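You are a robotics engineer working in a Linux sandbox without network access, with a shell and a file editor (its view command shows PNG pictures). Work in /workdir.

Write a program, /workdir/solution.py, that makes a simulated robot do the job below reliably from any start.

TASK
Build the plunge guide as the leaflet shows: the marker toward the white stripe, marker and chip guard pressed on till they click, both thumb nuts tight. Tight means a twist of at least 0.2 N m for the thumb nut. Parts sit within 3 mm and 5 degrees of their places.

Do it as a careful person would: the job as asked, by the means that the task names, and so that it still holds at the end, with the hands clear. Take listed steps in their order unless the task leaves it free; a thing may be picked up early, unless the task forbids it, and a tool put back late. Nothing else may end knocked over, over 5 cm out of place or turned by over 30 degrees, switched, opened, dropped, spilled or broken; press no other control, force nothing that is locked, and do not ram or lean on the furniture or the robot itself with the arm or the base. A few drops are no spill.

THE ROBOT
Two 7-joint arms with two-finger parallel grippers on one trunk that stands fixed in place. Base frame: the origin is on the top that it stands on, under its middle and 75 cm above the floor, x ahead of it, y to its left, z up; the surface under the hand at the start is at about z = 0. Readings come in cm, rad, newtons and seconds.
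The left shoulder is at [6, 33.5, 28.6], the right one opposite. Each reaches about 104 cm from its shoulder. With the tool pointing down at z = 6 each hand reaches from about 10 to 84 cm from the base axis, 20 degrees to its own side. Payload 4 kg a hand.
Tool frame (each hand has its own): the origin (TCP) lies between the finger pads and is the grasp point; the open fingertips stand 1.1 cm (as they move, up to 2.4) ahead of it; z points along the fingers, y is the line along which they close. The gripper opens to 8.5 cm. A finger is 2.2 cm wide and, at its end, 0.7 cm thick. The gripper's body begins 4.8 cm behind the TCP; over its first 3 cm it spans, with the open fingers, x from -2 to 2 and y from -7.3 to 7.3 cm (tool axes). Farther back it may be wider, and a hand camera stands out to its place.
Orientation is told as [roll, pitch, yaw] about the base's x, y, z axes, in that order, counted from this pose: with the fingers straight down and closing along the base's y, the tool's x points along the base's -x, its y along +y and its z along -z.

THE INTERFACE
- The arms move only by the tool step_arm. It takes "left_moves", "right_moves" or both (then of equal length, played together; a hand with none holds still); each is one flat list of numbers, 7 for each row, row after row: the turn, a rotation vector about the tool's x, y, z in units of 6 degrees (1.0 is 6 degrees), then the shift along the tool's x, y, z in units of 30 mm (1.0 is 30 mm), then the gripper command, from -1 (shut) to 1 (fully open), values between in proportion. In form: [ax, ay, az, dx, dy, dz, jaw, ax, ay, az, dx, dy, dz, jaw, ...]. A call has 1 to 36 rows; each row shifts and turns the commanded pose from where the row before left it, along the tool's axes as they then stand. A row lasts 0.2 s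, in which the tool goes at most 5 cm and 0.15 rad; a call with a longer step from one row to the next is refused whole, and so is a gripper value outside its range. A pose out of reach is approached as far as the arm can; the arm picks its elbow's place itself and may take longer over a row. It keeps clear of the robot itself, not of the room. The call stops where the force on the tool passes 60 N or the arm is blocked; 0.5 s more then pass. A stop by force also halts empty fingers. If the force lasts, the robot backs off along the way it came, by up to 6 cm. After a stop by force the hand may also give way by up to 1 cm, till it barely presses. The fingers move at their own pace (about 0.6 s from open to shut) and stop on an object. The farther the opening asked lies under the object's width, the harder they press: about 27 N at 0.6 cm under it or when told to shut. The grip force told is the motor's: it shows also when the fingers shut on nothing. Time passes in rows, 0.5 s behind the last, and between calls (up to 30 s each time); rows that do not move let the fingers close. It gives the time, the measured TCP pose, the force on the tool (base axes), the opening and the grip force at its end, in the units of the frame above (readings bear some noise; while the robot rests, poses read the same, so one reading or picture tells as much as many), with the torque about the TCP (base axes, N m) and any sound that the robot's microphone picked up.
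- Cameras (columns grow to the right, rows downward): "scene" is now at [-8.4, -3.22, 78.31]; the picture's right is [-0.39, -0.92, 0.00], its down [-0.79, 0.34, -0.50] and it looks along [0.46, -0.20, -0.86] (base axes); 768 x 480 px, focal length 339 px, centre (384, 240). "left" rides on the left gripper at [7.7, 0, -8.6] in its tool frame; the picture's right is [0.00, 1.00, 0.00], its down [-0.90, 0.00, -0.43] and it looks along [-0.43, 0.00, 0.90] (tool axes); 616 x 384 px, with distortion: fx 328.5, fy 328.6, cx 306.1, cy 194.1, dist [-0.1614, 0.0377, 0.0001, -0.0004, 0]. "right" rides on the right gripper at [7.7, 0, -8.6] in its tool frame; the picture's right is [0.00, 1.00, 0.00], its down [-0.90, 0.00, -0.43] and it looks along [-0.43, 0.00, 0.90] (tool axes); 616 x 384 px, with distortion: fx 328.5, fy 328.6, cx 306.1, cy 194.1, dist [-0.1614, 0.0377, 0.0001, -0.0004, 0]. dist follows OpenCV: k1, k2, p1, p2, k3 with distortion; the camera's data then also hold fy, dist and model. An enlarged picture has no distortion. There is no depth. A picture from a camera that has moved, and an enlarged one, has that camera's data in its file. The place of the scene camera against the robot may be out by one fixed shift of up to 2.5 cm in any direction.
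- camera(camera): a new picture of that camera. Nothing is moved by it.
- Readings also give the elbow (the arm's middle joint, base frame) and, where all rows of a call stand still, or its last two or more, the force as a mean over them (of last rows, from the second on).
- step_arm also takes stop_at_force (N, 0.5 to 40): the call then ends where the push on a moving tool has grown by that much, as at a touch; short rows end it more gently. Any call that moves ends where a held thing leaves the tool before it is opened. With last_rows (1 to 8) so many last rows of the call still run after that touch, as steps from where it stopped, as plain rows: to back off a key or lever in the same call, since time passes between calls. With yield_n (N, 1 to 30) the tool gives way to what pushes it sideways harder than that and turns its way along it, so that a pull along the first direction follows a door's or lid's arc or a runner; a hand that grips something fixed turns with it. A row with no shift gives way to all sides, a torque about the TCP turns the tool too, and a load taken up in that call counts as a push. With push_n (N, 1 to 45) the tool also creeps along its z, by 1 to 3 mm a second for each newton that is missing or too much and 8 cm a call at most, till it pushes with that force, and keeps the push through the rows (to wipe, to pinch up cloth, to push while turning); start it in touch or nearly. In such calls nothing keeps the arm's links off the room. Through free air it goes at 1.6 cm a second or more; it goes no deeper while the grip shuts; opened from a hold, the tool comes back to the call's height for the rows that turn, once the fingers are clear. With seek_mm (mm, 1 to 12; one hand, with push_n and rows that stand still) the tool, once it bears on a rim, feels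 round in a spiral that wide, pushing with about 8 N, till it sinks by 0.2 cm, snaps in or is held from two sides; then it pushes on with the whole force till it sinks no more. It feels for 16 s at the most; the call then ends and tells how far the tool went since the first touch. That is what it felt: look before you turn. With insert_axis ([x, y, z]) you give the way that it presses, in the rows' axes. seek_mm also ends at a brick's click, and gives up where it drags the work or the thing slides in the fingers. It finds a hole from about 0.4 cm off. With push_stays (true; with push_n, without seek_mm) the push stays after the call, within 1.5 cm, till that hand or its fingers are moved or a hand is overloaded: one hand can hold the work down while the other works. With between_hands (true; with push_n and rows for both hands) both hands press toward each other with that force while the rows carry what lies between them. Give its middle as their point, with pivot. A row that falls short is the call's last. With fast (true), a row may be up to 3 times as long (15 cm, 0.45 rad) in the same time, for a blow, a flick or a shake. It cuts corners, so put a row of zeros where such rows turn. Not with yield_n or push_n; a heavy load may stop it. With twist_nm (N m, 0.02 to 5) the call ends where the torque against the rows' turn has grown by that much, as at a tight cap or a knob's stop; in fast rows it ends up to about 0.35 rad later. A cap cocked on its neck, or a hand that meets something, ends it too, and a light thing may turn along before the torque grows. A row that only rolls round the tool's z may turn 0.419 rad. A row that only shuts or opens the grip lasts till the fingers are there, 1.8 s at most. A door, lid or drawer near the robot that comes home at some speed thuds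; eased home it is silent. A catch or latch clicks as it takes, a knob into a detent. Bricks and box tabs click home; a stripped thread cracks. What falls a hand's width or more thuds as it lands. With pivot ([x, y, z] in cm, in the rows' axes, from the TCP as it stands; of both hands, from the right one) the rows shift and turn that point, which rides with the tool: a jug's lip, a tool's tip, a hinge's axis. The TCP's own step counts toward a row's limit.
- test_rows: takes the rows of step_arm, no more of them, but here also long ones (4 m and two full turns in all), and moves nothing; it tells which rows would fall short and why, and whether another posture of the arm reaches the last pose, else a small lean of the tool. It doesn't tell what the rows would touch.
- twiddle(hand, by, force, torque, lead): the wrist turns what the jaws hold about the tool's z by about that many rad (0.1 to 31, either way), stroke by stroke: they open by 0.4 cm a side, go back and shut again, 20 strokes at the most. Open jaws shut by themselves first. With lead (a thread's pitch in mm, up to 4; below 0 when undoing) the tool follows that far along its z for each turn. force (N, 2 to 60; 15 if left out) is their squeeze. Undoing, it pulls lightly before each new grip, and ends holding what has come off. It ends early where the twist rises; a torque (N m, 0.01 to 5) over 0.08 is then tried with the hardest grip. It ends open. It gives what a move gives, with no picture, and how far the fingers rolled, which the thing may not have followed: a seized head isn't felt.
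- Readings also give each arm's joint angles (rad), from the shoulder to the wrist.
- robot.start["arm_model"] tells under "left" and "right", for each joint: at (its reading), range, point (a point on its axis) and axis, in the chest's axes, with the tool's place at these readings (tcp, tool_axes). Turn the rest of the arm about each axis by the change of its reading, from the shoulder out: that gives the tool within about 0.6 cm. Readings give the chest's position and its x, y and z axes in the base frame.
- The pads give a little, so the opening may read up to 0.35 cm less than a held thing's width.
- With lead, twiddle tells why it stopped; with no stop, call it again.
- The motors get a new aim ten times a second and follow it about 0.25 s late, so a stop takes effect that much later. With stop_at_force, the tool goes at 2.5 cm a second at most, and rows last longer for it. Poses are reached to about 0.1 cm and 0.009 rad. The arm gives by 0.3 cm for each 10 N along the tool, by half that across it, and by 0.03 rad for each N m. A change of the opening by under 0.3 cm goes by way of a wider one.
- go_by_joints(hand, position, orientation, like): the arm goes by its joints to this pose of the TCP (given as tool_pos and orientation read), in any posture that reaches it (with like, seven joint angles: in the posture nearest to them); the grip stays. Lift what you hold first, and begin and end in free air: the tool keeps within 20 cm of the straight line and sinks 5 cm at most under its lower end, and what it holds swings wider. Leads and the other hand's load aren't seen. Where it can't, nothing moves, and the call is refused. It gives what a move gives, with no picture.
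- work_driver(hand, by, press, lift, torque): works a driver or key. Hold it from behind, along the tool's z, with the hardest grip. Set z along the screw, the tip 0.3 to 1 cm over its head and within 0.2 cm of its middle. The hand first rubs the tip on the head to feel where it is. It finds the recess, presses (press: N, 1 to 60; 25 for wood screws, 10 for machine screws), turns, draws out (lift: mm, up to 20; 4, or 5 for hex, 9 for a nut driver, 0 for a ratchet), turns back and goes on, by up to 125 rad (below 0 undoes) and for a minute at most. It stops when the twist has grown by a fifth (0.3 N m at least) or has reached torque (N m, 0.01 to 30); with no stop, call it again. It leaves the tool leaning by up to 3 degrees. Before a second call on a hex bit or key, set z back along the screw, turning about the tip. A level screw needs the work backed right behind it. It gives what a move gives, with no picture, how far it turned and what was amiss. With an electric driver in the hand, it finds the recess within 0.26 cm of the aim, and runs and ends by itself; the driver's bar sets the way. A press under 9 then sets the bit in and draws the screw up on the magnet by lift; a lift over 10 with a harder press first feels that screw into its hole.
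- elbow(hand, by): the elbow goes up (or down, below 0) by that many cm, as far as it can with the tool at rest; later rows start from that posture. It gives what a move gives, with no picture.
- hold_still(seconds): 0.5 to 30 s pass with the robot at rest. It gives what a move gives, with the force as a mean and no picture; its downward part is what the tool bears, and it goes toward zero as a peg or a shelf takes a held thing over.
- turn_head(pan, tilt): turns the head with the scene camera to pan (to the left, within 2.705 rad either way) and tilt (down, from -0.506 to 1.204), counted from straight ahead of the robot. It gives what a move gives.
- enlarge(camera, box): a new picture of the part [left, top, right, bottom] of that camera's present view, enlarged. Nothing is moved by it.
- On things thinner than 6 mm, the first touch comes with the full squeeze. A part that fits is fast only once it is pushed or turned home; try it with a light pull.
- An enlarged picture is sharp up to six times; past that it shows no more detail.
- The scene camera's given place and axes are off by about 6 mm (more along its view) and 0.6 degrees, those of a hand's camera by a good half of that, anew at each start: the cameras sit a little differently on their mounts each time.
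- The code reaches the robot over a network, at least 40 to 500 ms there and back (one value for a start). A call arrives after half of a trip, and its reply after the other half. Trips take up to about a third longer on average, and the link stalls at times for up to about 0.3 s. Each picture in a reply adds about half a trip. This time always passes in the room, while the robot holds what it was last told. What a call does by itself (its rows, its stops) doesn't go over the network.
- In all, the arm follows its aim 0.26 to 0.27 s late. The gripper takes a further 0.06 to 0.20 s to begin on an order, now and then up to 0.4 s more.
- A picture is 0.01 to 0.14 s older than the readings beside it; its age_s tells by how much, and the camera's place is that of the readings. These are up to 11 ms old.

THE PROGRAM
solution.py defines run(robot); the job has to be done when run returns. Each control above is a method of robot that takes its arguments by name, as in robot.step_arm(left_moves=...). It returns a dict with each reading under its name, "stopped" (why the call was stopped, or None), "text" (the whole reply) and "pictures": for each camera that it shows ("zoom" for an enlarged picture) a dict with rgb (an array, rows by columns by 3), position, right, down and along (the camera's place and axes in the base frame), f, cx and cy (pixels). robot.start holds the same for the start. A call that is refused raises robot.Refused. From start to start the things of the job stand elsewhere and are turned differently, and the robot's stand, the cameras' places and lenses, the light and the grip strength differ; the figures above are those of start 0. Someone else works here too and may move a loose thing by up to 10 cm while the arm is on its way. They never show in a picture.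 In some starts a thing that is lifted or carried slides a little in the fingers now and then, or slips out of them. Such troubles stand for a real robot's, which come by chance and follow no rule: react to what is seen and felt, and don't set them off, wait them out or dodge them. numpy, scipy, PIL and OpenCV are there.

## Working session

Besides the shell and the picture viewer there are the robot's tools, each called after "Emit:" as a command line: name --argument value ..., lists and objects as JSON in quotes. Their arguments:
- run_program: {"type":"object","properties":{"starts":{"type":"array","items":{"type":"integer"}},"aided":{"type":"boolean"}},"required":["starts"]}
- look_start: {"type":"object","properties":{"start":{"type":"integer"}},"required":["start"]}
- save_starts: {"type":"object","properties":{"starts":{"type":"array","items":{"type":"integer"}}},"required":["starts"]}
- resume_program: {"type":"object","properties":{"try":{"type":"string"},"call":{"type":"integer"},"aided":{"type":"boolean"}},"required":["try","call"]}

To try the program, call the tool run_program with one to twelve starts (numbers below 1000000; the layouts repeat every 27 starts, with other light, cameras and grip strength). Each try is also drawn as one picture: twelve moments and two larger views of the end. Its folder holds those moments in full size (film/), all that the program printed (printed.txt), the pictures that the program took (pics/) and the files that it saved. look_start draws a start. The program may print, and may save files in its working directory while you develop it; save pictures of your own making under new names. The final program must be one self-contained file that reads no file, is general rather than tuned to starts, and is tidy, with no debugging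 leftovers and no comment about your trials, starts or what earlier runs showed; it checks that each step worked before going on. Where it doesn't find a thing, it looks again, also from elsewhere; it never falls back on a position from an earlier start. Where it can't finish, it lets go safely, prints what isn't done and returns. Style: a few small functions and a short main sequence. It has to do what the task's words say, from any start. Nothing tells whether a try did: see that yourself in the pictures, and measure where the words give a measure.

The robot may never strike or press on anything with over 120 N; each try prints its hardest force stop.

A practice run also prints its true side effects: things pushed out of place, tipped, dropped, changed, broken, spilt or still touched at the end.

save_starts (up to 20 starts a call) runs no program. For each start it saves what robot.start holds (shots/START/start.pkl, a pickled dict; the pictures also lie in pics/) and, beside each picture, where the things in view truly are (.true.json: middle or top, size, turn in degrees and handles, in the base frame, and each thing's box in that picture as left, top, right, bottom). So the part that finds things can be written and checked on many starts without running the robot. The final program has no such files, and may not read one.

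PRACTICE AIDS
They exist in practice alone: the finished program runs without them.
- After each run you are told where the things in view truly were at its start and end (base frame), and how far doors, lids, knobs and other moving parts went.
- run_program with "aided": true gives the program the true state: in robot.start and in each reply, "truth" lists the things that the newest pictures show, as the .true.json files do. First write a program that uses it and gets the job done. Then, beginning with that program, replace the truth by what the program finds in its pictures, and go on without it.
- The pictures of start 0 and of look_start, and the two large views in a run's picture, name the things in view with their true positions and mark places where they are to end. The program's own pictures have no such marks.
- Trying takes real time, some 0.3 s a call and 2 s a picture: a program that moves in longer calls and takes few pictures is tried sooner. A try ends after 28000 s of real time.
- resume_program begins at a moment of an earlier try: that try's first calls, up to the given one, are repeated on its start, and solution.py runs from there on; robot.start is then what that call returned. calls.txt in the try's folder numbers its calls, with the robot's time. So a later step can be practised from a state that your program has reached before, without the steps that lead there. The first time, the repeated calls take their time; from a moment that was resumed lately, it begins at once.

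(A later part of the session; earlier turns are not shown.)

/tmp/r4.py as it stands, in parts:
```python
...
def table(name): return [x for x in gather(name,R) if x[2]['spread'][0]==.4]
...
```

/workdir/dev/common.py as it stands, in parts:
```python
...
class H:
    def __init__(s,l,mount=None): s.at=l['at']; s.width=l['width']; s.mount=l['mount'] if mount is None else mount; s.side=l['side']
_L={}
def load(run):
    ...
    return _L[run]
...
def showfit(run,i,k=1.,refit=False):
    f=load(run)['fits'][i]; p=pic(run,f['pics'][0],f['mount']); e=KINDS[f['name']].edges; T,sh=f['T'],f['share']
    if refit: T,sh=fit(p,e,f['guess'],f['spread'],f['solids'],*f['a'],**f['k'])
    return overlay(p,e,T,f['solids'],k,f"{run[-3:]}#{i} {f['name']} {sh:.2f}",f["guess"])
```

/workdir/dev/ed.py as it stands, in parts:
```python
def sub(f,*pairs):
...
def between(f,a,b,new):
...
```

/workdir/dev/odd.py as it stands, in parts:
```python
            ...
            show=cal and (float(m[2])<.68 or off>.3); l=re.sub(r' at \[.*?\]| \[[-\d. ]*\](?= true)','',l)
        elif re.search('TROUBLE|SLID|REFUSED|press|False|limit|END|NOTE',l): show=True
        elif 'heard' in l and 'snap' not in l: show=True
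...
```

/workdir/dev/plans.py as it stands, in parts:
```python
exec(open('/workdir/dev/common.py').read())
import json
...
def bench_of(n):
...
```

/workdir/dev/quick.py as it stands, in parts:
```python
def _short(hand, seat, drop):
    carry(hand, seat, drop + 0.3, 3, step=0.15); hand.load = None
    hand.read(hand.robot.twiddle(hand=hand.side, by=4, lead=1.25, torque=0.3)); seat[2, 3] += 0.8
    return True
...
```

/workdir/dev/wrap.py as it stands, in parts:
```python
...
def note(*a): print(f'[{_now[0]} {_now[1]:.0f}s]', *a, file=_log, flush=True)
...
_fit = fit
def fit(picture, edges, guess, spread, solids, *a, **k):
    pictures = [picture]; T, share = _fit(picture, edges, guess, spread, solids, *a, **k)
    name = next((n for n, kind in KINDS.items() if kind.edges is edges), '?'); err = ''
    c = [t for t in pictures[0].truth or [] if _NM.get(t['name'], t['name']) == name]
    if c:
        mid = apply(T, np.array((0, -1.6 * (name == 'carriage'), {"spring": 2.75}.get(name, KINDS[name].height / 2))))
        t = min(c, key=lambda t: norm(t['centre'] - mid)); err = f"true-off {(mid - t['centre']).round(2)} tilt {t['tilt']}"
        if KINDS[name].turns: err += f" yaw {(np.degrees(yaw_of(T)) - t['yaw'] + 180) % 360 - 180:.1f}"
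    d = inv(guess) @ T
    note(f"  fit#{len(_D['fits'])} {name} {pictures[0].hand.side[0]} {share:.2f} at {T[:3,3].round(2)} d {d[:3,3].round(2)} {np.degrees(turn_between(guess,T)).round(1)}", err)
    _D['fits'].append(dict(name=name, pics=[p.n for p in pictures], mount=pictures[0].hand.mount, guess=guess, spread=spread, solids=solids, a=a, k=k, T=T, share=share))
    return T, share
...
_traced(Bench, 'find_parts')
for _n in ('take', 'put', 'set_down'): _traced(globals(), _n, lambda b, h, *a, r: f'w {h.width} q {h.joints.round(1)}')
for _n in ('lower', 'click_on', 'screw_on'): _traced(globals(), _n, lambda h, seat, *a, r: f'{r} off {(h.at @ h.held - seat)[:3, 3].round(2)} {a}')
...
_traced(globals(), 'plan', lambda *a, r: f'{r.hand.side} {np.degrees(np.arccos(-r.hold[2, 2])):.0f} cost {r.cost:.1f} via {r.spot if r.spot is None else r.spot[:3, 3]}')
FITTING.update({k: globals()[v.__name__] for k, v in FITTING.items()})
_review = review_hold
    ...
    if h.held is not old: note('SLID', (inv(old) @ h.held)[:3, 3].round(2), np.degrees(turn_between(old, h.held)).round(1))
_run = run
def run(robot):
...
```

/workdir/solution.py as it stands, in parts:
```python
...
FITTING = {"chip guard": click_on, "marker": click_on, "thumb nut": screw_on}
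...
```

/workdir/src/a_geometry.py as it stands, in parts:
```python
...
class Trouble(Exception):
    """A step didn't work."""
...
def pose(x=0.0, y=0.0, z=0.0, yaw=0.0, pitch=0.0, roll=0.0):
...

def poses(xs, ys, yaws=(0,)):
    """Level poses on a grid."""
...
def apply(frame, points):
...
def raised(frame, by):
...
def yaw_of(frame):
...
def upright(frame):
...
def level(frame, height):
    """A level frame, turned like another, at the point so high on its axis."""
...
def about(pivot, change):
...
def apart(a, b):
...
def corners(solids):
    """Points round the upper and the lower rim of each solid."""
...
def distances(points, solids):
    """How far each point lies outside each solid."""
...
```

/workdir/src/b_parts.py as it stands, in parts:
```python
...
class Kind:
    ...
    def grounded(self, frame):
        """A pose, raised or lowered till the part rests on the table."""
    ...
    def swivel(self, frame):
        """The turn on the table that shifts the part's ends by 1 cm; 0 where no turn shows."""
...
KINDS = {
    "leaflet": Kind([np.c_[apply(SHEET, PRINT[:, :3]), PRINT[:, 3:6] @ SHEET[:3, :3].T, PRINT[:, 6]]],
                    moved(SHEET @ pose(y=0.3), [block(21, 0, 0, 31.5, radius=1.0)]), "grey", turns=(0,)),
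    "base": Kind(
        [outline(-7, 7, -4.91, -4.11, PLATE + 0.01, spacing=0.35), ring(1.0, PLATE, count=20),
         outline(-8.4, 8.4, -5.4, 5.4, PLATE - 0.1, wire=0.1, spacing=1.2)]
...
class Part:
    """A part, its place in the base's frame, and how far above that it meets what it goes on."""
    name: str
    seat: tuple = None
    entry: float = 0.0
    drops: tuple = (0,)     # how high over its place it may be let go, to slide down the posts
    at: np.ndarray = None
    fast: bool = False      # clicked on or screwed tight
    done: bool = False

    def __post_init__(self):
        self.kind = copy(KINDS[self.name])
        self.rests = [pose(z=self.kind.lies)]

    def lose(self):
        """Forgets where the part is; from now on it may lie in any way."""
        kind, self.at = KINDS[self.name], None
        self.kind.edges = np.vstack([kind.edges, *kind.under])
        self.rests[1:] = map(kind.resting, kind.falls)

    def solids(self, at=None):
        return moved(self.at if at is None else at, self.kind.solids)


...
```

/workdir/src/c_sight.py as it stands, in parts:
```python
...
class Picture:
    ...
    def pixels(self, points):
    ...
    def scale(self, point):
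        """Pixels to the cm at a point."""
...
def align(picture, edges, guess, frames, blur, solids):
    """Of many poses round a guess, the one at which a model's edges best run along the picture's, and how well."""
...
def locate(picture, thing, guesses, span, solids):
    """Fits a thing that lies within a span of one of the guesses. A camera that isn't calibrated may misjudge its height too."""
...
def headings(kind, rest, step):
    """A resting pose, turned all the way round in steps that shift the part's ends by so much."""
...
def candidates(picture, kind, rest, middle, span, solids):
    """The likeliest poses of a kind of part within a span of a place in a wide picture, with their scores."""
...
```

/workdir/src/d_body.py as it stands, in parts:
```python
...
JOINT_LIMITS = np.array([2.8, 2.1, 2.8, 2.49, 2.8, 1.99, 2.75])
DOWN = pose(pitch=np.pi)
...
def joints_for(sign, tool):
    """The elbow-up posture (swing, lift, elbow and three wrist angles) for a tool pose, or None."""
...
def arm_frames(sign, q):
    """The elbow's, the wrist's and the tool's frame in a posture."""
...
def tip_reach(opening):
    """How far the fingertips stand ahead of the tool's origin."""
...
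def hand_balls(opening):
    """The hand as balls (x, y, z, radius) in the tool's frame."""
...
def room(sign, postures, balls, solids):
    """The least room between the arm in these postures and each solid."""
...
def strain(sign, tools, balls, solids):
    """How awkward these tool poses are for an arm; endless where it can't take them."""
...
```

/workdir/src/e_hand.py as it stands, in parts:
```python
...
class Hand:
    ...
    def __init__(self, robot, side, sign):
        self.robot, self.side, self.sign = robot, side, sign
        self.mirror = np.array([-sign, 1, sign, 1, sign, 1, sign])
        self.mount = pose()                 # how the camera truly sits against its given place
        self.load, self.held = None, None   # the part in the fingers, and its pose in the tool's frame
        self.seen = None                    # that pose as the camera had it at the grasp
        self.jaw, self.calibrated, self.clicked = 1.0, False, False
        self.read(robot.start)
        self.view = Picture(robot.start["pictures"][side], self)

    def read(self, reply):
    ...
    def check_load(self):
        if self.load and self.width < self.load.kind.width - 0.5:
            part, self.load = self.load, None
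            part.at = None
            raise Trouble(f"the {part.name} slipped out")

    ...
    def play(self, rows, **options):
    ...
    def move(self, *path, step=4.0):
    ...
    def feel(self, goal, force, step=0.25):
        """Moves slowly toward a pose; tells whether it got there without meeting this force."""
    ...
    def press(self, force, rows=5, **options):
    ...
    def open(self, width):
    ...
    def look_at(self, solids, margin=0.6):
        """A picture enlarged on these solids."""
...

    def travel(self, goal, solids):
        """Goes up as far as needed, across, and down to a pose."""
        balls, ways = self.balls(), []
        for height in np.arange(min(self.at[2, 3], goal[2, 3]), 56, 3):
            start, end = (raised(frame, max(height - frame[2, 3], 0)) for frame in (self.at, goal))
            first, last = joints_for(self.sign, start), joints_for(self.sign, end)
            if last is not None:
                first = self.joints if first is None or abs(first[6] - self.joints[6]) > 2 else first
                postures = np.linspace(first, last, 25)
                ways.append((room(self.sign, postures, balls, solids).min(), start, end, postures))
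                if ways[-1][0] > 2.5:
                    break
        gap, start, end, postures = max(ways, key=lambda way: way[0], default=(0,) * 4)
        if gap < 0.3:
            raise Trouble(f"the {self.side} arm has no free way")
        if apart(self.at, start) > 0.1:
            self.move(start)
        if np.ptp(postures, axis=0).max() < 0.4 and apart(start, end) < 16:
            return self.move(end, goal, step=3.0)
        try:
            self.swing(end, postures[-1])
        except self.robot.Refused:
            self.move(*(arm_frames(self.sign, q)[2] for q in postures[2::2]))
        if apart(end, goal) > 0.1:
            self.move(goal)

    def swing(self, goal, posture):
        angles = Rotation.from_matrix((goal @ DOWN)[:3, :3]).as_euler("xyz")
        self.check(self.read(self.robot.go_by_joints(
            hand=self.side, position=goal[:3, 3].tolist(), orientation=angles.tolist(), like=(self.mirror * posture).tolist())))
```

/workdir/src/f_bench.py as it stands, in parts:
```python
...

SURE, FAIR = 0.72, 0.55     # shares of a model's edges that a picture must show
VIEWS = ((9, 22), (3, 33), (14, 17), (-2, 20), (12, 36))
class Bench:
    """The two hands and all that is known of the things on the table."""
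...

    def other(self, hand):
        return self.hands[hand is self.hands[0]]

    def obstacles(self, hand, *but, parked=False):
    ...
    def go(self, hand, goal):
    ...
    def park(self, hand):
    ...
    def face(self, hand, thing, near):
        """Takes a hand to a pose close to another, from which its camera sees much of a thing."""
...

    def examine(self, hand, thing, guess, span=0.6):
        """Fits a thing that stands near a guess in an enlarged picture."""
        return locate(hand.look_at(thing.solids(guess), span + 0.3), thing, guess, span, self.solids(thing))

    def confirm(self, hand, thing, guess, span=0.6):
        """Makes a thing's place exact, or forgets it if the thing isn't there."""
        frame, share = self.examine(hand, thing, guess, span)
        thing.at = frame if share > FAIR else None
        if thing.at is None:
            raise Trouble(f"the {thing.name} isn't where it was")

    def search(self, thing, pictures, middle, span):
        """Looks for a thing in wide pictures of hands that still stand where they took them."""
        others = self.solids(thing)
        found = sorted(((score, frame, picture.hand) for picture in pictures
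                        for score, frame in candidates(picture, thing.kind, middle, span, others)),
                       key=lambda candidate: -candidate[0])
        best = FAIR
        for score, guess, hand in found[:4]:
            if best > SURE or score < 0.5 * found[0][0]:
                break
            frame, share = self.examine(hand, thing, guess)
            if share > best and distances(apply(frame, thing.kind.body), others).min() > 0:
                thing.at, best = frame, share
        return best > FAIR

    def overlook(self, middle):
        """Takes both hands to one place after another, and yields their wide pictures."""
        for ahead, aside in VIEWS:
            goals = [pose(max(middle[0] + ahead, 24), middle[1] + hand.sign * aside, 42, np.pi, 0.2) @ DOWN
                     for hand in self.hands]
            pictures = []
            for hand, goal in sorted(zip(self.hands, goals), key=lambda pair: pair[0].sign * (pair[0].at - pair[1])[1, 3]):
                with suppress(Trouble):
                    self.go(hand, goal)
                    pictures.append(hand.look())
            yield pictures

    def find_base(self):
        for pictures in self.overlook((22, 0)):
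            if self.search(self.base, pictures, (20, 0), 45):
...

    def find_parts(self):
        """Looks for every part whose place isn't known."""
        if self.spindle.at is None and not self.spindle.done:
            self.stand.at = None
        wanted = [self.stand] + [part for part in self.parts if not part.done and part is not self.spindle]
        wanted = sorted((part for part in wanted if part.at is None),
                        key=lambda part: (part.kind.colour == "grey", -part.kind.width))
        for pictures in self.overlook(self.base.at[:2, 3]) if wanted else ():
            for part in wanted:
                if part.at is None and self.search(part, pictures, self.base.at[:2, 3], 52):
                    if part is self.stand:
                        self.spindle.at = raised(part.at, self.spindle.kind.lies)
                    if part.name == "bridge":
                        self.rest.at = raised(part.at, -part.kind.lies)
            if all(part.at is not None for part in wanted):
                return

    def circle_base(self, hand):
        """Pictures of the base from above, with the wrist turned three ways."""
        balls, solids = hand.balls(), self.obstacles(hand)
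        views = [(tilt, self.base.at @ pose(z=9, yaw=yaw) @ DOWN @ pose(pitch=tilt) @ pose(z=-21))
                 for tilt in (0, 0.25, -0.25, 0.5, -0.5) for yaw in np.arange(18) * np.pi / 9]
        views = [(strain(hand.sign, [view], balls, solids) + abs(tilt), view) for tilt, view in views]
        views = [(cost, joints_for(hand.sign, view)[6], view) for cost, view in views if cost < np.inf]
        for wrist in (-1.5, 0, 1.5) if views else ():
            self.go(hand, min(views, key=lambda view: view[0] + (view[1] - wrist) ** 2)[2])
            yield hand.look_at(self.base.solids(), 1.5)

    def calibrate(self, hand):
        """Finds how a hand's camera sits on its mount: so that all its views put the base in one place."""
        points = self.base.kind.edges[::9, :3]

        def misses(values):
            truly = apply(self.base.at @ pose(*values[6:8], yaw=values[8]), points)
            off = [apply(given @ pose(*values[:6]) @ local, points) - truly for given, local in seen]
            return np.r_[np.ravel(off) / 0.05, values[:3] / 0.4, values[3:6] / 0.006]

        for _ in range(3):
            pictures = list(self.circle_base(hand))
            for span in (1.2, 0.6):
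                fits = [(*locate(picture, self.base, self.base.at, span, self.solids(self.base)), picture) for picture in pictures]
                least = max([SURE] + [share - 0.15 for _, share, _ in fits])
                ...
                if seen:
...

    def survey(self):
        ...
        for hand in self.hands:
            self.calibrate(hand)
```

```bash
cd /workdir; cat > /tmp/e.py <<'E'
exec(open('/workdir/dev/ed.py').read())
sub('src/e_hand.py',
'''        self.seen = None                    # that pose as the camera had it at the grasp
''','''        self.seen, self.grip = None, 0.0    # that pose in the camera's frame, and the opening, as at the grasp
        self.origin = None                  # where the part was taken from
''',
'''self.width < self.load.kind.width - 0.5:
            part, self.load = self.load, None
            part.at = None
''','''self.width < self.grip - 0.45:
            part, self.load = self.load, None
            part.lose()
''')
between('src/e_hand.py','    def travel(','    def swing(','''    def above(self, frame, height):
        """The highest pose over another, up to a height, that the arm can take."""
        lifts = (raised(frame, by) for by in np.arange(height - frame[2, 3], 0, -3))
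        return next((lift for lift in lifts if joints_for(self.sign, lift) is not None), frame)

    def way(self, goal, solids):
        """The lowest free way to a pose: up to a start, through some postures to an end, and down."""
        balls, ways, chance = self.balls(), [], np.random.default_rng(0)

        def add(start, end, stops):
            postures = np.vstack([np.linspace(a, b, 25) for a, b in zip(stops, stops[1:])])
            ways.append((room(self.sign, postures, balls, solids).min(), start, end, stops))
            return ways[-1][0] > 2.5

        for height in np.arange(min(self.at[2, 3], goal[2, 3]), 56, 3):
            start, end = self.above(self.at, height), self.above(goal, height)
            first, last = joints_for(self.sign, start), joints_for(self.sign, end)
            first = self.joints if first is None or abs(first[6] - self.joints[6]) > 2 else first
            if last is not None and add(start, end, [first, last]):
                break
        plain = list(ways)
        for spread in np.linspace(0.15, 0.7, 80) if plain and max(way[0] for way in plain) < 1 else ():
            _, start, end, (first, last) = plain[chance.integers(len(plain))]
            detour = (first + last) / 2 + spread * chance.normal(size=7) * (1, 1, 0, 1, 0, 1, 0)
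            if np.all(np.abs(detour) < JOINT_LIMITS - 0.1) and detour[3] > 0.3 and add(start, end, [first, detour, last]):
                break
        best = max(ways, key=lambda way: way[0], default=(-np.inf,))
        if best[0] < min(0.3, room(self.sign, [self.joints], balls, solids).min() - 0.3):
            raise Trouble(f"the {self.side} arm has no free way")
        return best[1:]

    def travel(self, goal, solids):
        start, end, stops = self.way(goal, solids)
        if apart(self.at, start) > 0.1:
            self.move(start)
        if np.ptp(stops, axis=0).max() < 0.4 and apart(start, end) < 16 and len(stops) == 2:
            return self.move(end, goal, step=3.0)
        for first, last in zip(stops, stops[1:]):
            try:
                self.swing(last)
            except self.robot.Refused:
                self.move(*(arm_frames(self.sign, q)[2] for q in np.linspace(first, last, 13)[1:]))
        if apart(end, goal) > 0.1:
            self.move(goal)

''')
sub('src/e_hand.py','''    def swing(self, goal, posture):
''','''    def swing(self, posture):
        goal = arm_frames(self.sign, posture)[2]
''')

sub('src/f_bench.py',
'SURE, FAIR = 0.72, 0.55 ','SURE, FAIR = 0.75, 0.6  ',
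'''    def other(self, hand):''','''    def seat(self, part):
        return self.base.at @ pose(*part.seat)

    def seated(self, part):
        return upright(part.at) and norm((part.at - self.seat(part))[:3, 3] / (0.5, 0.5, 1.3)) < 1

    def other(self, hand):''')
between('src/f_bench.py','    def examine(','    def overlook(','''    def examine(self, hand, thing, guess, span=0.6):
        """Fits a thing that stands near a guess in an enlarged picture."""
        return locate(hand.look_at(thing.solids(guess), span + 0.3), thing, [guess], span, self.solids(thing))

    def examine_fallen(self, hand, thing, guess):
        """Fits a thing that lies near a guess, whichever way up."""
        place = raised(level(guess, thing.kind.height / 2), -apply(guess, (0, 0, thing.kind.height / 2))[2])
        guesses = np.vstack([place @ headings(thing.kind, rest, 1.2) for rest in thing.rests])
        return locate(hand.look_at(thing.solids(guess), 1.8), thing, guesses, 1.0, self.solids(thing))

    def confirm(self, hand, thing, guess, span=0.6):
        """Makes a thing's place exact."""
        frame, share = self.examine(hand, thing, guess, span)
        if share < FAIR:
            raise Trouble(f"the {thing.name} isn't where it was")
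        thing.at = frame

    def hints(self, thing):
        """Where a thing may well be."""
        if thing is self.base:
            return [] if thing.at is None else [thing.at]
        stand = [raised(self.stand.at, thing.kind.lies)] if thing is self.spindle and self.stand.at is not None else []
        return stand + ([self.seat(thing)] if thing.dropped else [])

    def search(self, thing, pictures, middle, span):
        """Looks for a thing in wide pictures of hands that still stand where they took them."""
        for guess, picture in product(self.hints(thing), pictures):
            frame, share = self.examine(picture.hand, thing, guess)
            if share > SURE:
                thing.at = frame
                return True
        others, best, tried = self.solids(thing), FAIR, []
        found = sorted(((score, frame, picture.hand) for picture, rest in product(pictures, thing.rests)
                        for score, frame in candidates(picture, thing.kind, rest, middle, span, others)),
                       key=lambda candidate: -candidate[0])
        for score, guess, hand in found:
            if best > SURE or len(tried) == 6:
                break
            if len(thing.rests) > 1:
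                if any(hand is by and apart(level(guess, thing.kind.height / 2), at) < 1 for by, at in tried):
                    continue
                frame, share = self.examine_fallen(hand, thing, guess)
            else:
                frame, share = self.examine(hand, thing, guess)
            tried.append((hand, level(guess, thing.kind.height / 2)))
            if share > best and distances(apply(frame, thing.kind.body), others).min() > -0.1:
                thing.at, best = frame, share
        return best > FAIR

''')
between('src/f_bench.py','    def find_parts(','    def circle_base(','''    def find_parts(self):
        """Makes sure of the base, and looks for every part whose place isn't known."""
        if self.spindle.at is None and not self.spindle.done:
            self.stand.at = None
        wanted = [self.stand] + sorted((part for part in self.parts if not part.done),
                                       key=lambda part: (part.kind.colour == "grey", -part.kind.width))
        for pictures in self.overlook(self.base.at[:2, 3]):
            if not self.search(self.base, pictures, self.base.at[:2, 3], 14):
                continue
            for part in wanted:
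                if part.at is None and self.search(part, pictures, self.base.at[:2, 3], 52):
                    if part.name == "bridge" and self.rest.at is None:
                        self.rest.at = raised(part.at, -part.kind.lies)
            if all(part.at is not None for part in wanted):
                return
        for part in wanted[1:]:
            if part.at is None:
                part.lose()

''')
sub('src/f_bench.py',
'''        balls, solids = hand.balls(), self.obstacles(hand)
        views =''','''        self.park(self.other(hand))
        balls, solids = hand.balls(), self.obstacles(hand)
        views =''',
'''            self.go(hand, min(views, key=lambda view: view[0] + (view[1] - wrist) ** 2)[2])
            yield hand.look_at(self.base.solids(), 1.5)
''','''            with suppress(Trouble):
                self.go(hand, min(views, key=lambda view: view[0] + (view[1] - wrist) ** 2)[2])
                yield hand.look_at(self.base.solids(), 1.5)
''',
'locate(picture, self.base, self.base.at, span,','locate(picture, self.base, [self.base.at], span,',
'''            self.calibrate(hand)''','''            self.calibrate(hand)
        self.find_parts()''')
sub('src/b_parts.py','''    fast: bool = False  ''','''    dropped: bool = False
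    fast: bool = False  ''','''        kind, self.at = KINDS[self.name], None
''','''        kind, self.at, self.dropped = KINDS[self.name], None, True
''')
E
python3 /tmp/e.py
cat > src/g_plans.py <<'E'
# ---------------------------------------------------------------- choosing a hold

SLIGHT, STEEP = (0, 0.17, -0.17, 0.35, -0.35), (0.52, -0.52, 0.7, -0.7, 0.87, -0.87, 1.05, -1.05)
TAKING, LEAVING = 1.6, 0.9      # how much wider than a part the fingers open


@dataclass
class Plan:
    """Which hand takes a part and how, and where on the table it sets it down if it can't fit it with that hold."""
    cost: float = np.inf
    hand: Hand = None
    hold: np.ndarray = None
    spot: np.ndarray = None


def breadth(kind, hold):
    """How wide a part is between the fingers: it is held by its sides or by its ends."""
    return kind.height if abs(hold[2, 1]) > 0.7 else kind.width


def grasp(kind, side, tilt):
    """The tool's pose in the frame of an upright part."""
    height = kind.tips + 0.9 * np.cos(tilt) + 1.1 * abs(np.sin(tilt))
    return pose(z=height, yaw=side) @ DOWN @ pose(pitch=tilt) @ pose(z=0.9 - tip_reach(kind.width))


def grasp_fallen(kind, start, end, side, tilt):
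    """The tool's pose in the frame of a fallen part, with the fingertips clear of the table before and after."""
    middle = kind.height / 2 if abs(np.cos(side)) < 0.5 else kind.solids[0][0][2, 3]
    hold = inv(start) @ level(start, middle) @ pose(yaw=side) @ DOWN @ pose(pitch=tilt) @ pose(z=0.9)
    for rest in (kind.grounded(frame) for frame in (start, end) if frame is not None):
        lowest = apply(rest @ hold, np.array([(-1.1, 0, 0), (1.1, 0, 0)]))[:, 2].min()
        hold = inv(rest) @ raised(rest @ hold, max(0.3 - lowest, 0))
    return hold @ pose(z=-tip_reach(min(breadth(kind, hold), 8.5)))


def best_turn(bench, hand, part, frame, hold, opening, heights):
    """Of the turns in which a part looks the same at a place, the easiest for a hand, and its strain."""
    solids, balls = bench.obstacles(hand, part, parked=True), hand_balls(breadth(part.kind, hold) + opening)
    turns = part.kind.turns or np.arange(1 if part.kind.swivel(frame) else 24) * np.pi / 12
    frames = [frame @ pose(yaw=turn) for turn in turns]
    costs = [strain(hand.sign, [raised(frame @ hold, height) for height in heights], balls, solids) for frame in frames]
    return min(costs), frames[np.argmin(costs)]


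def best_take(bench, hand, part, hold, frame):
    return best_turn(bench, hand, part, frame, hold, TAKING, (0, 4, 9))


def best_put(bench, hand, part, hold):
    options = [(*best_turn(bench, hand, part, bench.seat(part), hold, LEAVING, (drop, drop + 4, part.entry + 4)), drop)
               for drop in part.drops]
    return min(options, key=lambda option: option[0] + option[2])


def best_plan(bench, part, start, tilts, spot=None):
    """The easiest way to take a part from a start to its place, or to a spot on the table."""
    best, kind = Plan(), part.kind
    sides = 1 if upright(start) and not kind.turns else 4 if kind.height < 6 and abs(start[2, 2]) < 0.1 else 2
    for tilt, side, hand in product(tilts, np.arange(sides) * 2 * np.pi / sides, bench.hands):
        hold = grasp(kind, side, tilt) if upright(start) else grasp_fallen(kind, start, spot, side, tilt)
        down = -((pose() if spot is None else spot) @ hold)[2, 2]
        cost = 8 * max(abs(tilt), np.arccos(min(down, 1))) if down > (0.45 if part is not bench.spindle else 0.2) else np.inf
        if cost < best.cost:
            cost += best_take(bench, hand, part, hold, start)[0]
        if cost < best.cost:
            cost += (best_put(bench, hand, part, hold) if spot is None else best_take(bench, hand, part, hold, spot))[0]
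        if cost < best.cost:
            best = Plan(cost, hand, hold, spot)
    return best


def free_spots(bench, part, rest):
    """Poses on the table with much room round them, the best first."""
    x, y = bench.base.at[:2, 3]
    yaws = np.arange(8 if part.kind.swivel(rest) else 1) * np.pi / 4
    spots = poses(np.arange(16, x + 24, 2), np.arange(y - 32, y + 33, 2), yaws) @ rest
    points = apply(spots, corners(part.kind.solids[:2])[::3])
    gaps = distances(points.reshape(-1, 3), bench.solids(part)).min(0).reshape(len(spots), -1).min(1)
    merit = np.where(gaps > 2, np.minimum(gaps, 7) - 0.05 * norm(spots[:, :2, 3] - (30, 0), axis=1), -np.inf)
    while merit.max() > -np.inf:
        spot = spots[merit.argmax()]
        yield spot
        merit[norm(spots[:, :2, 3] - spot[:2, 3], axis=1) + 4 * norm(spots[:, :2, 1] - spot[:2, 1], axis=1) < 7] = -np.inf


def plans(bench, part):
    """A nearly upright hold; else a stop on the table for a new hold, upright or lying; else a steep hold."""
    slight, steep = ((0,), ()) if part.name == "thumb nut" else (SLIGHT, STEEP)
    if upright(part.at):
        yield best_plan(bench, part, part.at, slight)
    if part is bench.spindle:
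        yield best_plan(bench, part, part.at, SLIGHT + STEEP)
        return
    for spot in islice(free_spots(bench, part, pose()), 12) if part.at[2, 2] > -0.5 else ():
        if best_plan(bench, part, spot, slight).cost < np.inf:
            yield best_plan(bench, part, part.at, SLIGHT + STEEP, spot)
    if upright(part.at):
        yield best_plan(bench, part, part.at, steep)
        return
    for spot in islice(free_spots(bench, part, part.rests[1]), 16):
        if best_plan(bench, part, spot, STEEP, pose(*spot[:2, 3])).cost < np.inf:
            yield best_plan(bench, part, part.at, SLIGHT + STEEP, spot)


def plan(bench, part):
    for way in plans(bench, part):
        if way.cost < np.inf:
            return way
    raise Trouble(f"no hand can take the {part.name} to its place")
E
cat > src/h_steps.py <<'E'
# ---------------------------------------------------------------- handling a part

def pinch(hand):
    """The frame of the place where the pads press."""
    return hand.at @ pose(z=tip_reach(hand.width) - 0.9)


def see_load(hand, picture, guess):
    """Fits the load, which the fingers leave free to slide and to tip in one plane."""
    part = hand.load
    return fit(picture, part.kind.edges, guess, pinch(hand), (0.2, 0.05, 0.2, 0.005, 0.05, 0.005), part.solids(guess))


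def take(bench, hand, part, hold):
    frame, width = best_take(bench, hand, part, hold, part.at)[1], breadth(part.kind, hold)
    hand.open(width + TAKING)
    bench.go(hand, raised(frame @ hold, 8))
    try:
        bench.confirm(hand, part, frame)
        frame = part.at
        hand.move(raised(frame @ hold, corners(part.solids())[:, 2].max() + 4 - (frame @ hold)[2, 3]))
        if not hand.feel(frame @ hold, 6, step=0.5):
            raise Trouble(f"the fingers met something by the {part.name}")
        hand.move(frame @ hold)
        hand.open(0)
        if abs(hand.width - width) > 0.4:
            raise Trouble(f"the fingers missed the {part.name}")
        picture = hand.look_at(part.solids(), 1.0)
        part.at, share = locate(picture, part, [frame], 0.5, bench.solids(part))
        if share < FAIR:
            raise Trouble(f"the {part.name} isn't well in the fingers")
    except Trouble:
        part.lose()
        raise
    hand.load, hand.held, hand.grip, hand.origin = part, inv(hand.at) @ part.at, hand.width, part.at
    hand.seen = inv(picture.camera) @ see_load(hand, picture, part.at)[0]


def review_hold(hand):
    """Sees whether the load has slid or tipped in the fingers since the grasp."""
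    part, picture = hand.load, hand.look_at(hand.load.solids(), 1.0)
    before = picture.camera @ hand.seen
    slides = np.array([pose(x, 0, z, pitch=pitch) for x in np.linspace(-0.5, 0.5, 11)
                       for z in np.linspace(-0.5, 0.9, 15) for pitch in np.linspace(-0.2, 0.2, 11)])
    slid = align(picture, part.kind.edges, before, about(pinch(hand), slides) @ before, 0.05, part.solids())[0]
    same, slid = see_load(hand, picture, before), see_load(hand, picture, slid)
    frame, share = slid if slid[1] > same[1] + 0.05 else same
    shifts = picture.pixels(apply(frame, part.kind.body)) - picture.pixels(apply(before, part.kind.body))
    if share > FAIR and norm(shifts, axis=1).max() > 0.06 * picture.scale(frame[:3, 3]):
        hand.held, hand.seen = hand.held @ inv(before) @ frame, inv(picture.camera) @ frame
        part.at = hand.at @ hand.held


def carry(hand, frame, height, force, step=0.25):
    """Moves the load slowly to a height over a pose; tells whether it got there without meeting this force."""
    return hand.feel(raised(frame, height) @ inv(hand.held), force, step)


def let_go(hand):
    hand.open(hand.width + LEAVING)
    hand.move(raised(hand.at, 3), step=1)
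    hand.move(raised(hand.at, max(5, 22 - hand.at[2, 3])))


def set_down(bench, hand, spot):
    part = hand.load
    hand.move(raised(hand.at, 8), step=2)
    spot = best_take(bench, hand, part, inv(hand.held), spot)[1]
    bench.go(hand, raised(spot, 8 if part is bench.spindle else 3) @ inv(hand.held))
    review_hold(hand)
    if carry(hand, spot, 0.6, 4, step=0.5):
        carry(hand, spot, -0.8, 4, step=0.15)
    part.at = spot
    let_go(hand)


def bring(bench, hand):
    """Brings the load to just over its way in. Gives its place and how high over that it is to be let go."""
    part = hand.load
    hand.move(raised(hand.at, 8), step=2)
    _, seat, drop = best_put(bench, hand, part, inv(hand.held))
    above, within = raised(seat, part.entry + 3) @ inv(hand.held), inv(bench.base.at) @ seat
    bench.face(hand, bench.base, raised(above, max(26 - above[2, 3], 0)))
    bench.confirm(hand, bench.base, bench.base.at, 0.4)
    seat = bench.base.at @ within
    bench.go(hand, raised(seat, part.entry + 3) @ inv(hand.held))
    review_hold(hand)
    for height in (1.0, 0.4):
        carry(hand, seat, part.entry + height, 6, step=0.5)
    return seat, drop


def lower(hand, seat, drop):
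    """Lowers the load to a height over its place, feeling for the way in if it catches."""
    part = hand.load
    stages = ((part.entry - 3, 0.25), (drop + 0.6, 0.5)) if part.entry > 4 else ()
    for height, step in (*stages, (drop - 0.2, 0.2)):
        if not carry(hand, seat, height, 10, step):
            break
    if (part.at - seat)[2, 3] > drop + 0.4:
        hand.press(12, seek_mm=3)
    return (part.at - seat)[2, 3] < drop + 0.4


def click_on(hand, seat, drop):
    hand.clicked = False
    carry(hand, seat, drop - 0.2, 10, step=0.2)
    for force in (8, 14, 20):
        if not hand.clicked:
            hand.press(force)
    return hand.clicked


def screw_on(hand, seat, drop):
    carry(hand, seat, drop + 0.3, 3, step=0.15)
    hand.load = None
    for _ in range(6):
        reply = hand.read(hand.robot.twiddle(hand=hand.side, by=31, lead=1.25, torque=0.3))
        if reply["stopped"]:
            break
    return "torque asked for" in (reply["stopped"] or "")


FASTENING = {"chip guard": click_on, "marker": click_on, "thumb nut": screw_on}


def put(bench, hand):
    part = hand.load
    for attempt in range(3):
        if attempt == 0 and bench.seated(part):
            seat, drop = pose(*bench.seat(part)[:3, 3], yaw_of(part.at)), 0
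        else:
            seat, drop = bring(bench, hand)
        part.fast = FASTENING.get(part.name, lower)(hand, seat, drop)
        if part.fast:
            part.at = seat
            return let_go(hand)
        if not hand.load:
            part.lose()
            break
    raise Trouble(f"the {part.name} doesn't go home")


def inspect(bench, hand, part):
    """Looks whether a part sits in its place; from then on it counts as a piece of the base."""
    seat = part.at = bench.seat(part)
    for turn in (0, 0.8, -1.6):
        bench.face(hand, part, about(seat, pose(yaw=turn)) @ hand.at)
        frame, share = fit(hand.look_at(part.solids()), KINDS[part.name].edges, seat, seat, (0.1, 0.1, 0.3, 0, 0, 0),
                           bench.solids(), 0.3)
        if share > FAIR and apart(frame, seat) < 0.45:
            bench.base.kind.solids = bench.base.kind.solids + part.solids(pose(*part.seat))
            part.at, part.done = None, True
            return
    part.lose()
    raise Trouble(f"the {part.name} isn't seen in its place")


def advance(bench, part):
    """Takes a part to its place, or a step nearer to that."""
    if part.at is None:
        raise Trouble(f"the {part.name} wasn't found")
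    if bench.seated(part) and (part.fast or part.name not in FASTENING):
        return inspect(bench, min(bench.hands, key=lambda hand: apart(hand.at, part.at)), part)
    way = plan(bench, part)
    bench.park(bench.other(way.hand))
    take(bench, way.hand, part, way.hold)
    if way.spot is not None:
        return set_down(bench, way.hand, way.spot)
    put(bench, way.hand)
    inspect(bench, way.hand, part)


def release(bench):
    """Puts back what a hand still holds, and takes the hands up."""
    for hand in bench.hands:
        for _ in range(2):
            with suppress(Trouble):
                if hand.load:
                    set_down(bench, hand, hand.origin)
        with suppress(Trouble):
            if hand.load:
                hand.feel(raised(hand.at, -hand.at[2, 3]), 4, step=0.5)
                hand.load.lose()
            if hand.load or hand.at[2, 3] < 24:
                let_go(hand)


def install(bench, part):
    for _ in range(9):
        try:
            advance(bench, part)
        except Trouble as trouble:
            print(f"trouble: {trouble}")
            release(bench)
            bench.find_parts()
        if part.done:
            return
    raise Trouble(f"the {part.name} can't be fitted")


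def run(robot):
    bench = Bench(robot)
    try:
        bench.survey()
        for part in bench.parts:
            install(bench, part)
    except (Trouble, robot.Refused) as trouble:
        release(bench)
        print(f"{trouble}; not done:", ", ".join(part.name for part in bench.parts if not part.done))
    for hand in bench.hands:
        with suppress(Trouble):
            bench.park(hand)
E
cat > /tmp/e.py <<'E'
exec(open('/workdir/dev/ed.py').read())
sub('dev/wrap.py','def fit(picture, edges, guess, spread, solids, *a, **k):','def fit(picture, edges, guess, pivot, spread, solids, *a, **k):',
'_fit(picture, edges, guess, spread, solids,','_fit(picture, edges, guess, pivot, spread, solids,',
"if kind.edges is edges), '?')","if np.array_equal(kind.edges, edges[:len(kind.edges)])), '?')",
"guess=guess, spread","guess=guess, pivot=pivot, edges=edges, spread",
"at {T[:3,3].round(2)} d","at {T[:3,3].round(2)} p{np.degrees(np.arccos(np.clip(T[2,2],-1,1))):.0f} d",
"FITTING.update({k: globals()[v.__name__] for k, v in FITTING.items()})","FASTENING.update({k: globals()[v.__name__] for k, v in FASTENING.items()})",
"('take', 'put', 'set_down')","('take', 'put', 'set_down', 'inspect')",
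"_run = run","_release = release\ndef release(b): note('RELEASE', sys.exc_info()[1]); _release(b)\n_run = run")
sub('dev/quick.py','FITTING','FASTENING','seat[2, 3] += 0.8','part.seat = (*part.seat[:2], part.seat[2] + 0.8)','; hand.load = None','; part, hand.load = hand.load, None')
sub('dev/common.py',"e=KINDS[f['name']].edges;","e=f.get('edges',KINDS[f['name']].edges);","fit(p,e,f['guess'],f['spread']","fit(p,e,f['guess'],f['pivot'],f['spread']",
"s.side=l['side']","s.side=l['side']; s.calibrated=True")
sub('dev/odd.py',"'TROUBLE|SLID","'RELEASE|DROP|Error|SLID")
E
python3 /tmp/e.py
cat > dev/drop.py <<'E'


# practice only: lets each part fall once, to exercise the recovery
_dropped = set(); _bring = bring
def bring(bench, hand):
    part = hand.load; rng = np.random.default_rng([bench.parts.index(part), int(bench.hands[0].view.given[0, 3] * 1e3)])
    if part not in _dropped and rng.random() < _P.get(part.name, 1):
        _dropped.add(part); hand.move(raised(hand.at, 8), step=2)
        seat = best_put(bench, hand, part, inv(hand.held))[1]; f = rng.uniform(0, _F)
        goal = pose(*(f * (seat - part.at))[:2, 3], rng.uniform(0, 10)) @ hand.at @ pose(pitch=rng.uniform(-0.6, 0.6))
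        for lift in (0, 6, 12):
            if strain(hand.sign, [raised(goal, lift)], hand.balls(), bench.obstacles(hand)) < 3: bench.go(hand, raised(goal, lift)); break
        note('DROP', part.name, part.at[:3, 3].round(1)); hand.jaw = 1.0; hand.play([[0] * 6]); hand.width = 0.0
        try: hand.check_load()
        finally: hand.width = 8.5
    _dropped.add(part)
    return _bring(bench, hand)
_P = {}; _F = 0.35
E
./mk.sh wrap quick drop; time python3 dev/plans.py 4 5 6 11
```

```text
1323 lines
4 [20.9 19.7] dril:r20>26,-0>r0(2.4) chip:l10>26,-0>r0(1.2) spri:r0(1.3) spri:r10(2.3) carr:r0(0.0) mark:l10(4.9) bear:l30>22,-0>r0(2.5) spin:l0(0.7) brid:l0(0.8) thum:r0(1.9) thum:r0(1.9)
5 [26.5 18.1] dril:r10>42,-14>r0(2.4) chip:l10>44,-14>r0(1.2) spri:r0(1.3) spri:r10(2.3) carr:r0(0.2) mark:r0(0.7) bear:l10(6.3) spin:l0(0.3) brid:l0(0.4) thum:r0(1.9) thum:r0(1.9)
6 [26.  19.8] dril:r10>16,-6>r0(2.9) chip:l10>48,-10>r0(1.3) spri:r10(2.3) spri:r10(2.3) carr:r0(0.0) mark:l10(3.9) bear:l20(7.7) spin:l0(0.4) brid:r0(0.4) thum:r0(4.5) thum:r0(1.9)
11 [  7.4 -17.6] dril:l0(2.4) chip:l0(2.3) spri:NONE spri:l20(3.6) carr:NONE mark:r20(4.9) bear:l0(3.6) spin:r10(2.0) brid:r40>30,0>l10(2.9) thum:l0(1.9) thum:NONE
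real	0m36.690s
user	0m35.083s
sys	0m0.427s
```

```bash
cd /workdir; ls shots/11/pics; cat > /tmp/t.py <<'E'
__name__='x'
exec(open('/workdir/dev/plans.py').read())
b=bench_of(11); print(b.base.at[:3,3],np.degrees(yaw_of(b.base.at)), b.leaflet.at[:3,3], np.degrees(yaw_of(b.leaflet.at)))
for p in b.parts: print(p.name,p.at[:2,3],np.degrees(yaw_of(p.at)).round(), b.seat(p)[:3,3])
for n in range(17):
    try: c=bench_of(n); print(n,c.base.at[:2,3],np.degrees(yaw_of(c.base.at)).round())
    except Exception as e: pass
E
python3 /tmp/t.py
```

```text
000_left.json
000_left.png
000_left.true.json
000_right.json
000_right.png
000_right.true.json
000_scene.json
000_scene.png
000_scene.true.json
[  7.4 -17.6   0. ] -94.0 [ 37.9 -29.9   0. ] -87.0
drill bush [ -3.8 -15.3] -118.0 [  7.4 -17.6   0.4]
chip guard [10.6  7.6] -55.0 [  7.4 -17.6   1.8]
spring [ 9.9 -0.6] -115.0 [  7.784 -12.113   1.8  ]
spring [19.5  1.6] -60.0 [  7.016 -23.087   1.8  ]
carriage [ -3.706 -35.361] -85.0 [  7.4 -17.6   7.3]
marker [  0.7 -58.9] -101.0 [  3.31  -17.314   8.5  ]
bearing [-5.2  9.2] -65.0 [  7.4 -17.6   9.1]
spindle [13.2 17.9] -105.0 [  7.4 -17.6   2.5]
bridge [  5.4 -50.9] -0.0 [  7.4 -17.6  15. ]
thumb nut [ 17.3 -19.6] -106.0 [  7.784 -12.113  16.2  ]
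thumb nut [ 22.5 -27.4] -79.0 [  7.016 -23.087  16.2  ]
0 [27.4 -0.9] -59.0
1 [21.8  0.5] -97.0
2 [23.5 -1.7] -97.0
3 [23.4  8.2] -93.0
4 [20.9 19.7] -92.0
5 [26.5 18.1] -80.0
6 [26.  19.8] -91.0
7 [ 23.1 -10.8] -108.0
8 [25.6  2.3] -88.0
9 [20.  19.5] -70.0
10 [24.5  7.8] -91.0
11 [  7.4 -17.6] -94.0
12 [25.1  3.2] -100.0
13 [24.2 10.8] -87.0
14 [20.8  4.8] -78.0
15 [25.3 10.6] -89.0
16 [21.9  8.7] -66.0
```

View /workdir/shots/11/pics/000_scene.png

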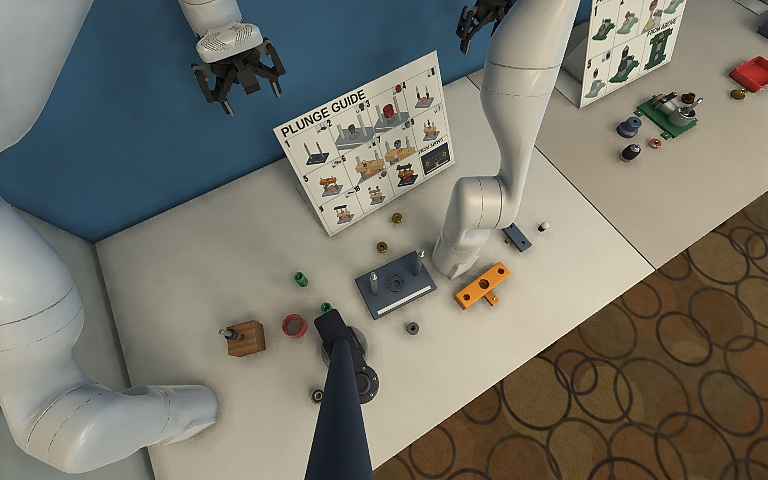

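Emit:
run_program --starts '[1,2,13]' --aided true

```text
start 1: the program ran to its end; ended at 270 s after 113 calls; force stops 0; side effects: none; picture: runs/013_start1/film.png
truly, at the start (base frame, cm): plunge guide base middle [21.8, 0.5, 8.6], turned -97.0 degrees; drill bush middle [12.3, 6.8, 1.4], turned -95.0 degrees; green spring middle [28.7, 14.6, 2.8], turned -65.0 degrees; green spring middle [16.8, 14.4, 2.8], turned -56.0 degrees; guide carriage middle [16.8, -18.8, 1.5], turned -73.0 degrees; flanged bearing middle [10.7, 22.7, 1.2], turned -69.0 degrees; drill spindle middle [27.2, 32.2, 7.8], turned -83.0 degrees; guide bridge middle [29.5, -36.9, 1.6], turned -16.0 degrees; chip guard middle [9.0, 14.4, 1.7], turned -108.0 degrees; tracking marker middle [13.3, -31.4, 1.7], turned -84.0 degrees; thumb nut middle [29.0, -13.3, 0.9], turned -87.0 degrees; thumb nut middle [26.9, -22.4, 0.9], turned -69.0 degrees; leaflet middle [50.3, -2.5, 13.3], turned -111.0 degrees; spindle stand middle [27.2, 32.1, 3.0], turned -83.0 degrees; bridge rest middle [29.5, -36.9, 0.5], turned -18.0 degrees
truly, at the end (base frame, cm): plunge guide base middle [21.8, 0.5, 8.6], turned -97.0 degrees; drill bush middle [9.4, 3.3, 1.3], turned 120.0 degrees; green spring middle [28.7, 14.6, 2.8], turned -65.0 degrees; green spring middle [16.8, 14.4, 2.8], turned -56.0 degrees; guide carriage middle [16.8, -18.8, 1.5], turned -73.0 degrees; flanged bearing middle [10.7, 22.7, 1.2], turned -69.0 degrees; drill spindle middle [27.2, 32.2, 7.8], turned -83.0 degrees; guide bridge middle [29.5, -36.9, 1.6], turned -16.0 degrees; chip guard middle [9.0, 14.4, 1.7], turned -108.0 degrees; tracking marker middle [13.3, -31.4, 1.7], turned -84.0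 degrees; thumb nut middle [29.0, -13.3, 0.9], turned -87.0 degrees; thumb nut middle [26.9, -22.4, 0.9], turned -69.0 degrees
trouble: the drill bush slipped out
trouble: no hand can take the drill bush to its place
trouble: no hand can take the drill bush to its place
trouble: no hand can take the drill bush to its place
trouble: no hand can take the drill bush to its place
trouble: no hand can take the drill bush to its place
trouble: no hand can take the drill bush to its place
trouble: no hand can take the drill bush to its place
trouble: no hand can take the drill bush to its place
the drill bush can't be fitted; not done: drill bush, chip guard, spring, spring, carriage, marker, bearing, spindle, bridge, thumb nut, thumb nut

start 2: the program ran to its end; ended at 513 s after 272 calls; force stops 0; side effects: none; picture: runs/013_start2/film.png
truly, at the start (base frame, cm): plunge guide base middle [23.5, -1.7, 8.6], turned -97.0 degrees; drill bush middle [21.4, 14.2, 1.4], turned -82.0 degrees; green spring middle [27.3, 14.9, 2.8], turned -83.0 degrees; green spring middle [29.9, 19.4, 2.8], turned -10.0 degrees; guide carriage middle [19.0, -21.0, 1.5], turned -80.0 degrees; flanged bearing middle [11.6, 26.1, 1.2], turned -118.0 degrees; drill spindle middle [30.5, 27.4, 7.8], turned -110.0 degrees; guide bridge middle [19.7, -34.2, 1.6], turned 12.0 degrees; chip guard middle [9.8, 11.5, 1.7], turned -90.0 degrees; tracking marker middle [27.7, -28.4, 1.7], turned -94.0 degrees; thumb nut middle [30.4, -16.4, 0.9], turned -101.0 degrees; thumb nut middle [31.9, -22.2, 0.9], turned -105.0 degrees; leaflet middle [52.5, 0.8, 13.3], turned -72.0 degrees; spindle stand middle [30.5, 27.3, 3.0], turned -110.0 degrees; bridge rest middle [19.7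, -34.2, 0.5], turned 10.0 degrees
truly, at the end (base frame, cm): plunge guide base middle [23.5, -1.7, 8.6], turned -97.0 degrees; drill bush middle [23.5, -1.7, 1.8], turned -172.0 degrees; green spring middle [20.1, 9.3, 1.1], turned -117.0 degrees; green spring middle [29.9, 19.4, 2.8], turned -10.0 degrees; guide carriage middle [19.0, -21.0, 1.5], turned -80.0 degrees; flanged bearing middle [11.6, 26.2, 1.2], turned -118.0 degrees; drill spindle middle [30.5, 27.4, 7.8], turned -110.0 degrees; guide bridge middle [19.7, -34.2, 1.6], turned 12.0 degrees; chip guard middle [23.5, -1.7, 3.5], turned 152.0 degrees; tracking marker middle [27.7, -28.4, 1.7], turned -94.0 degrees; thumb nut middle [30.4, -16.4, 0.9], turned -101.0 degrees; thumb nut middle [31.9, -22.2, 0.9], turned -105.0 degrees
trouble: the fingers missed the drill bush
trouble: the drill bush slipped out
trouble: the chip guard slipped out
trouble: the spring slipped out
trouble: the spring slipped out
trouble: no hand can take the spring to its place
trouble: no hand can take the spring to its place
trouble: no hand can take the spring to its place
trouble: no hand can take the spring to its place
trouble: no hand can take the spring to its place
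trouble: no hand can take the spring to its place
trouble: no hand can take the spring to its place
the spring can't be fitted; not done: spring, spring, carriage, marker, bearing, spindle, bridge, thumb nut, thumb nut

start 13: the program ran to its end; ended at 1124 s after 567 calls; force stops 0; side effects: none; picture: runs/013_start13/film.png
truly, at the start (base frame, cm): plunge guide base middle [24.2, 10.8, 8.6], turned -87.0 degrees; drill bush middle [14.2, 16.5, 1.4], turned -75.0 degrees; green spring middle [25.7, 23.2, 2.8], turned -76.0 degrees; green spring middle [14.4, 29.2, 2.8], turned -54.0 degrees; guide carriage middle [13.0, -7.8, 1.5], turned -95.0 degrees; flanged bearing middle [19.5, 43.0, 1.2], turned -117.0 degrees; drill spindle middle [28.4, 36.6, 7.8], turned -89.0 degrees; guide bridge middle [17.2, -20.1, 1.6], turned 11.0 degrees; chip guard middle [29.6, 29.3, 1.7], turned -86.0 degrees; tracking marker middle [25.1, -27.8, 1.7], turned -121.0 degrees; thumb nut middle [24.2, -2.0, 0.9], turned -72.0 degrees; thumb nut middle [28.1, -16.8, 0.9], turned -121.0 degrees; leaflet middle [49.3, 11.1, 13.3], turned -74.0 degrees; spindle stand middle [28.4, 36.4, 3.0], turned -89.0 degrees; bridge rest middle [17.2, -20.1, 0.5], turned 9.0 degrees
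truly, at the end (base frame, cm): plunge guide base middle [24.2, 10.8, 8.6], turned -87.0 degrees; drill bush middle [24.2, 10.8, 1.8], turned -177.0 degrees; green spring middle [24.6, 5.4, 4.6], turned 75.0 degrees; green spring middle [23.8, 16.4, 4.6], turned -42.0 degrees; guide carriage middle [22.6, 10.8, 8.8], turned -87.0 degrees; flanged bearing middle [24.2, 10.8, 10.3], turned 33.0 degrees; drill spindle middle [22.7, 26.9, 1.0], turned -77.0 degrees; guide bridge middle [17.2, -20.1, 1.6], turned 11.0 degrees; chip guard middle [24.2, 10.8, 3.5], turned 171.0 degrees; tracking marker middle [20.3, 10.6, 10.2], turned -43.0 degrees; thumb nut middle [24.2, -2.0, 0.9], turned -72.0 degrees; thumb nut middle [28.1, -16.8, 0.9], turned -121.0 degrees
trouble: the drill bush slipped out
trouble: the chip guard slipped out
trouble: the right arm has no free way
trouble: the spring slipped out
trouble: the carriage slipped out
trouble: the marker slipped out
trouble: the bearing slipped out
trouble: the spindle slipped out
trouble: no hand can take the spindle to its place
trouble: no hand can take the spindle to its place
trouble: no hand can take the spindle to its place
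trouble: no hand can take the spindle to its place
trouble: no hand can take the spindle to its place
trouble: no hand can take the spindle to its place
trouble: no hand can take the spindle to its place
trouble: no hand can take the spindle to its place
the spindle can't be fitted; not done: spindle, bridge, thumb nut, thumb nut
```

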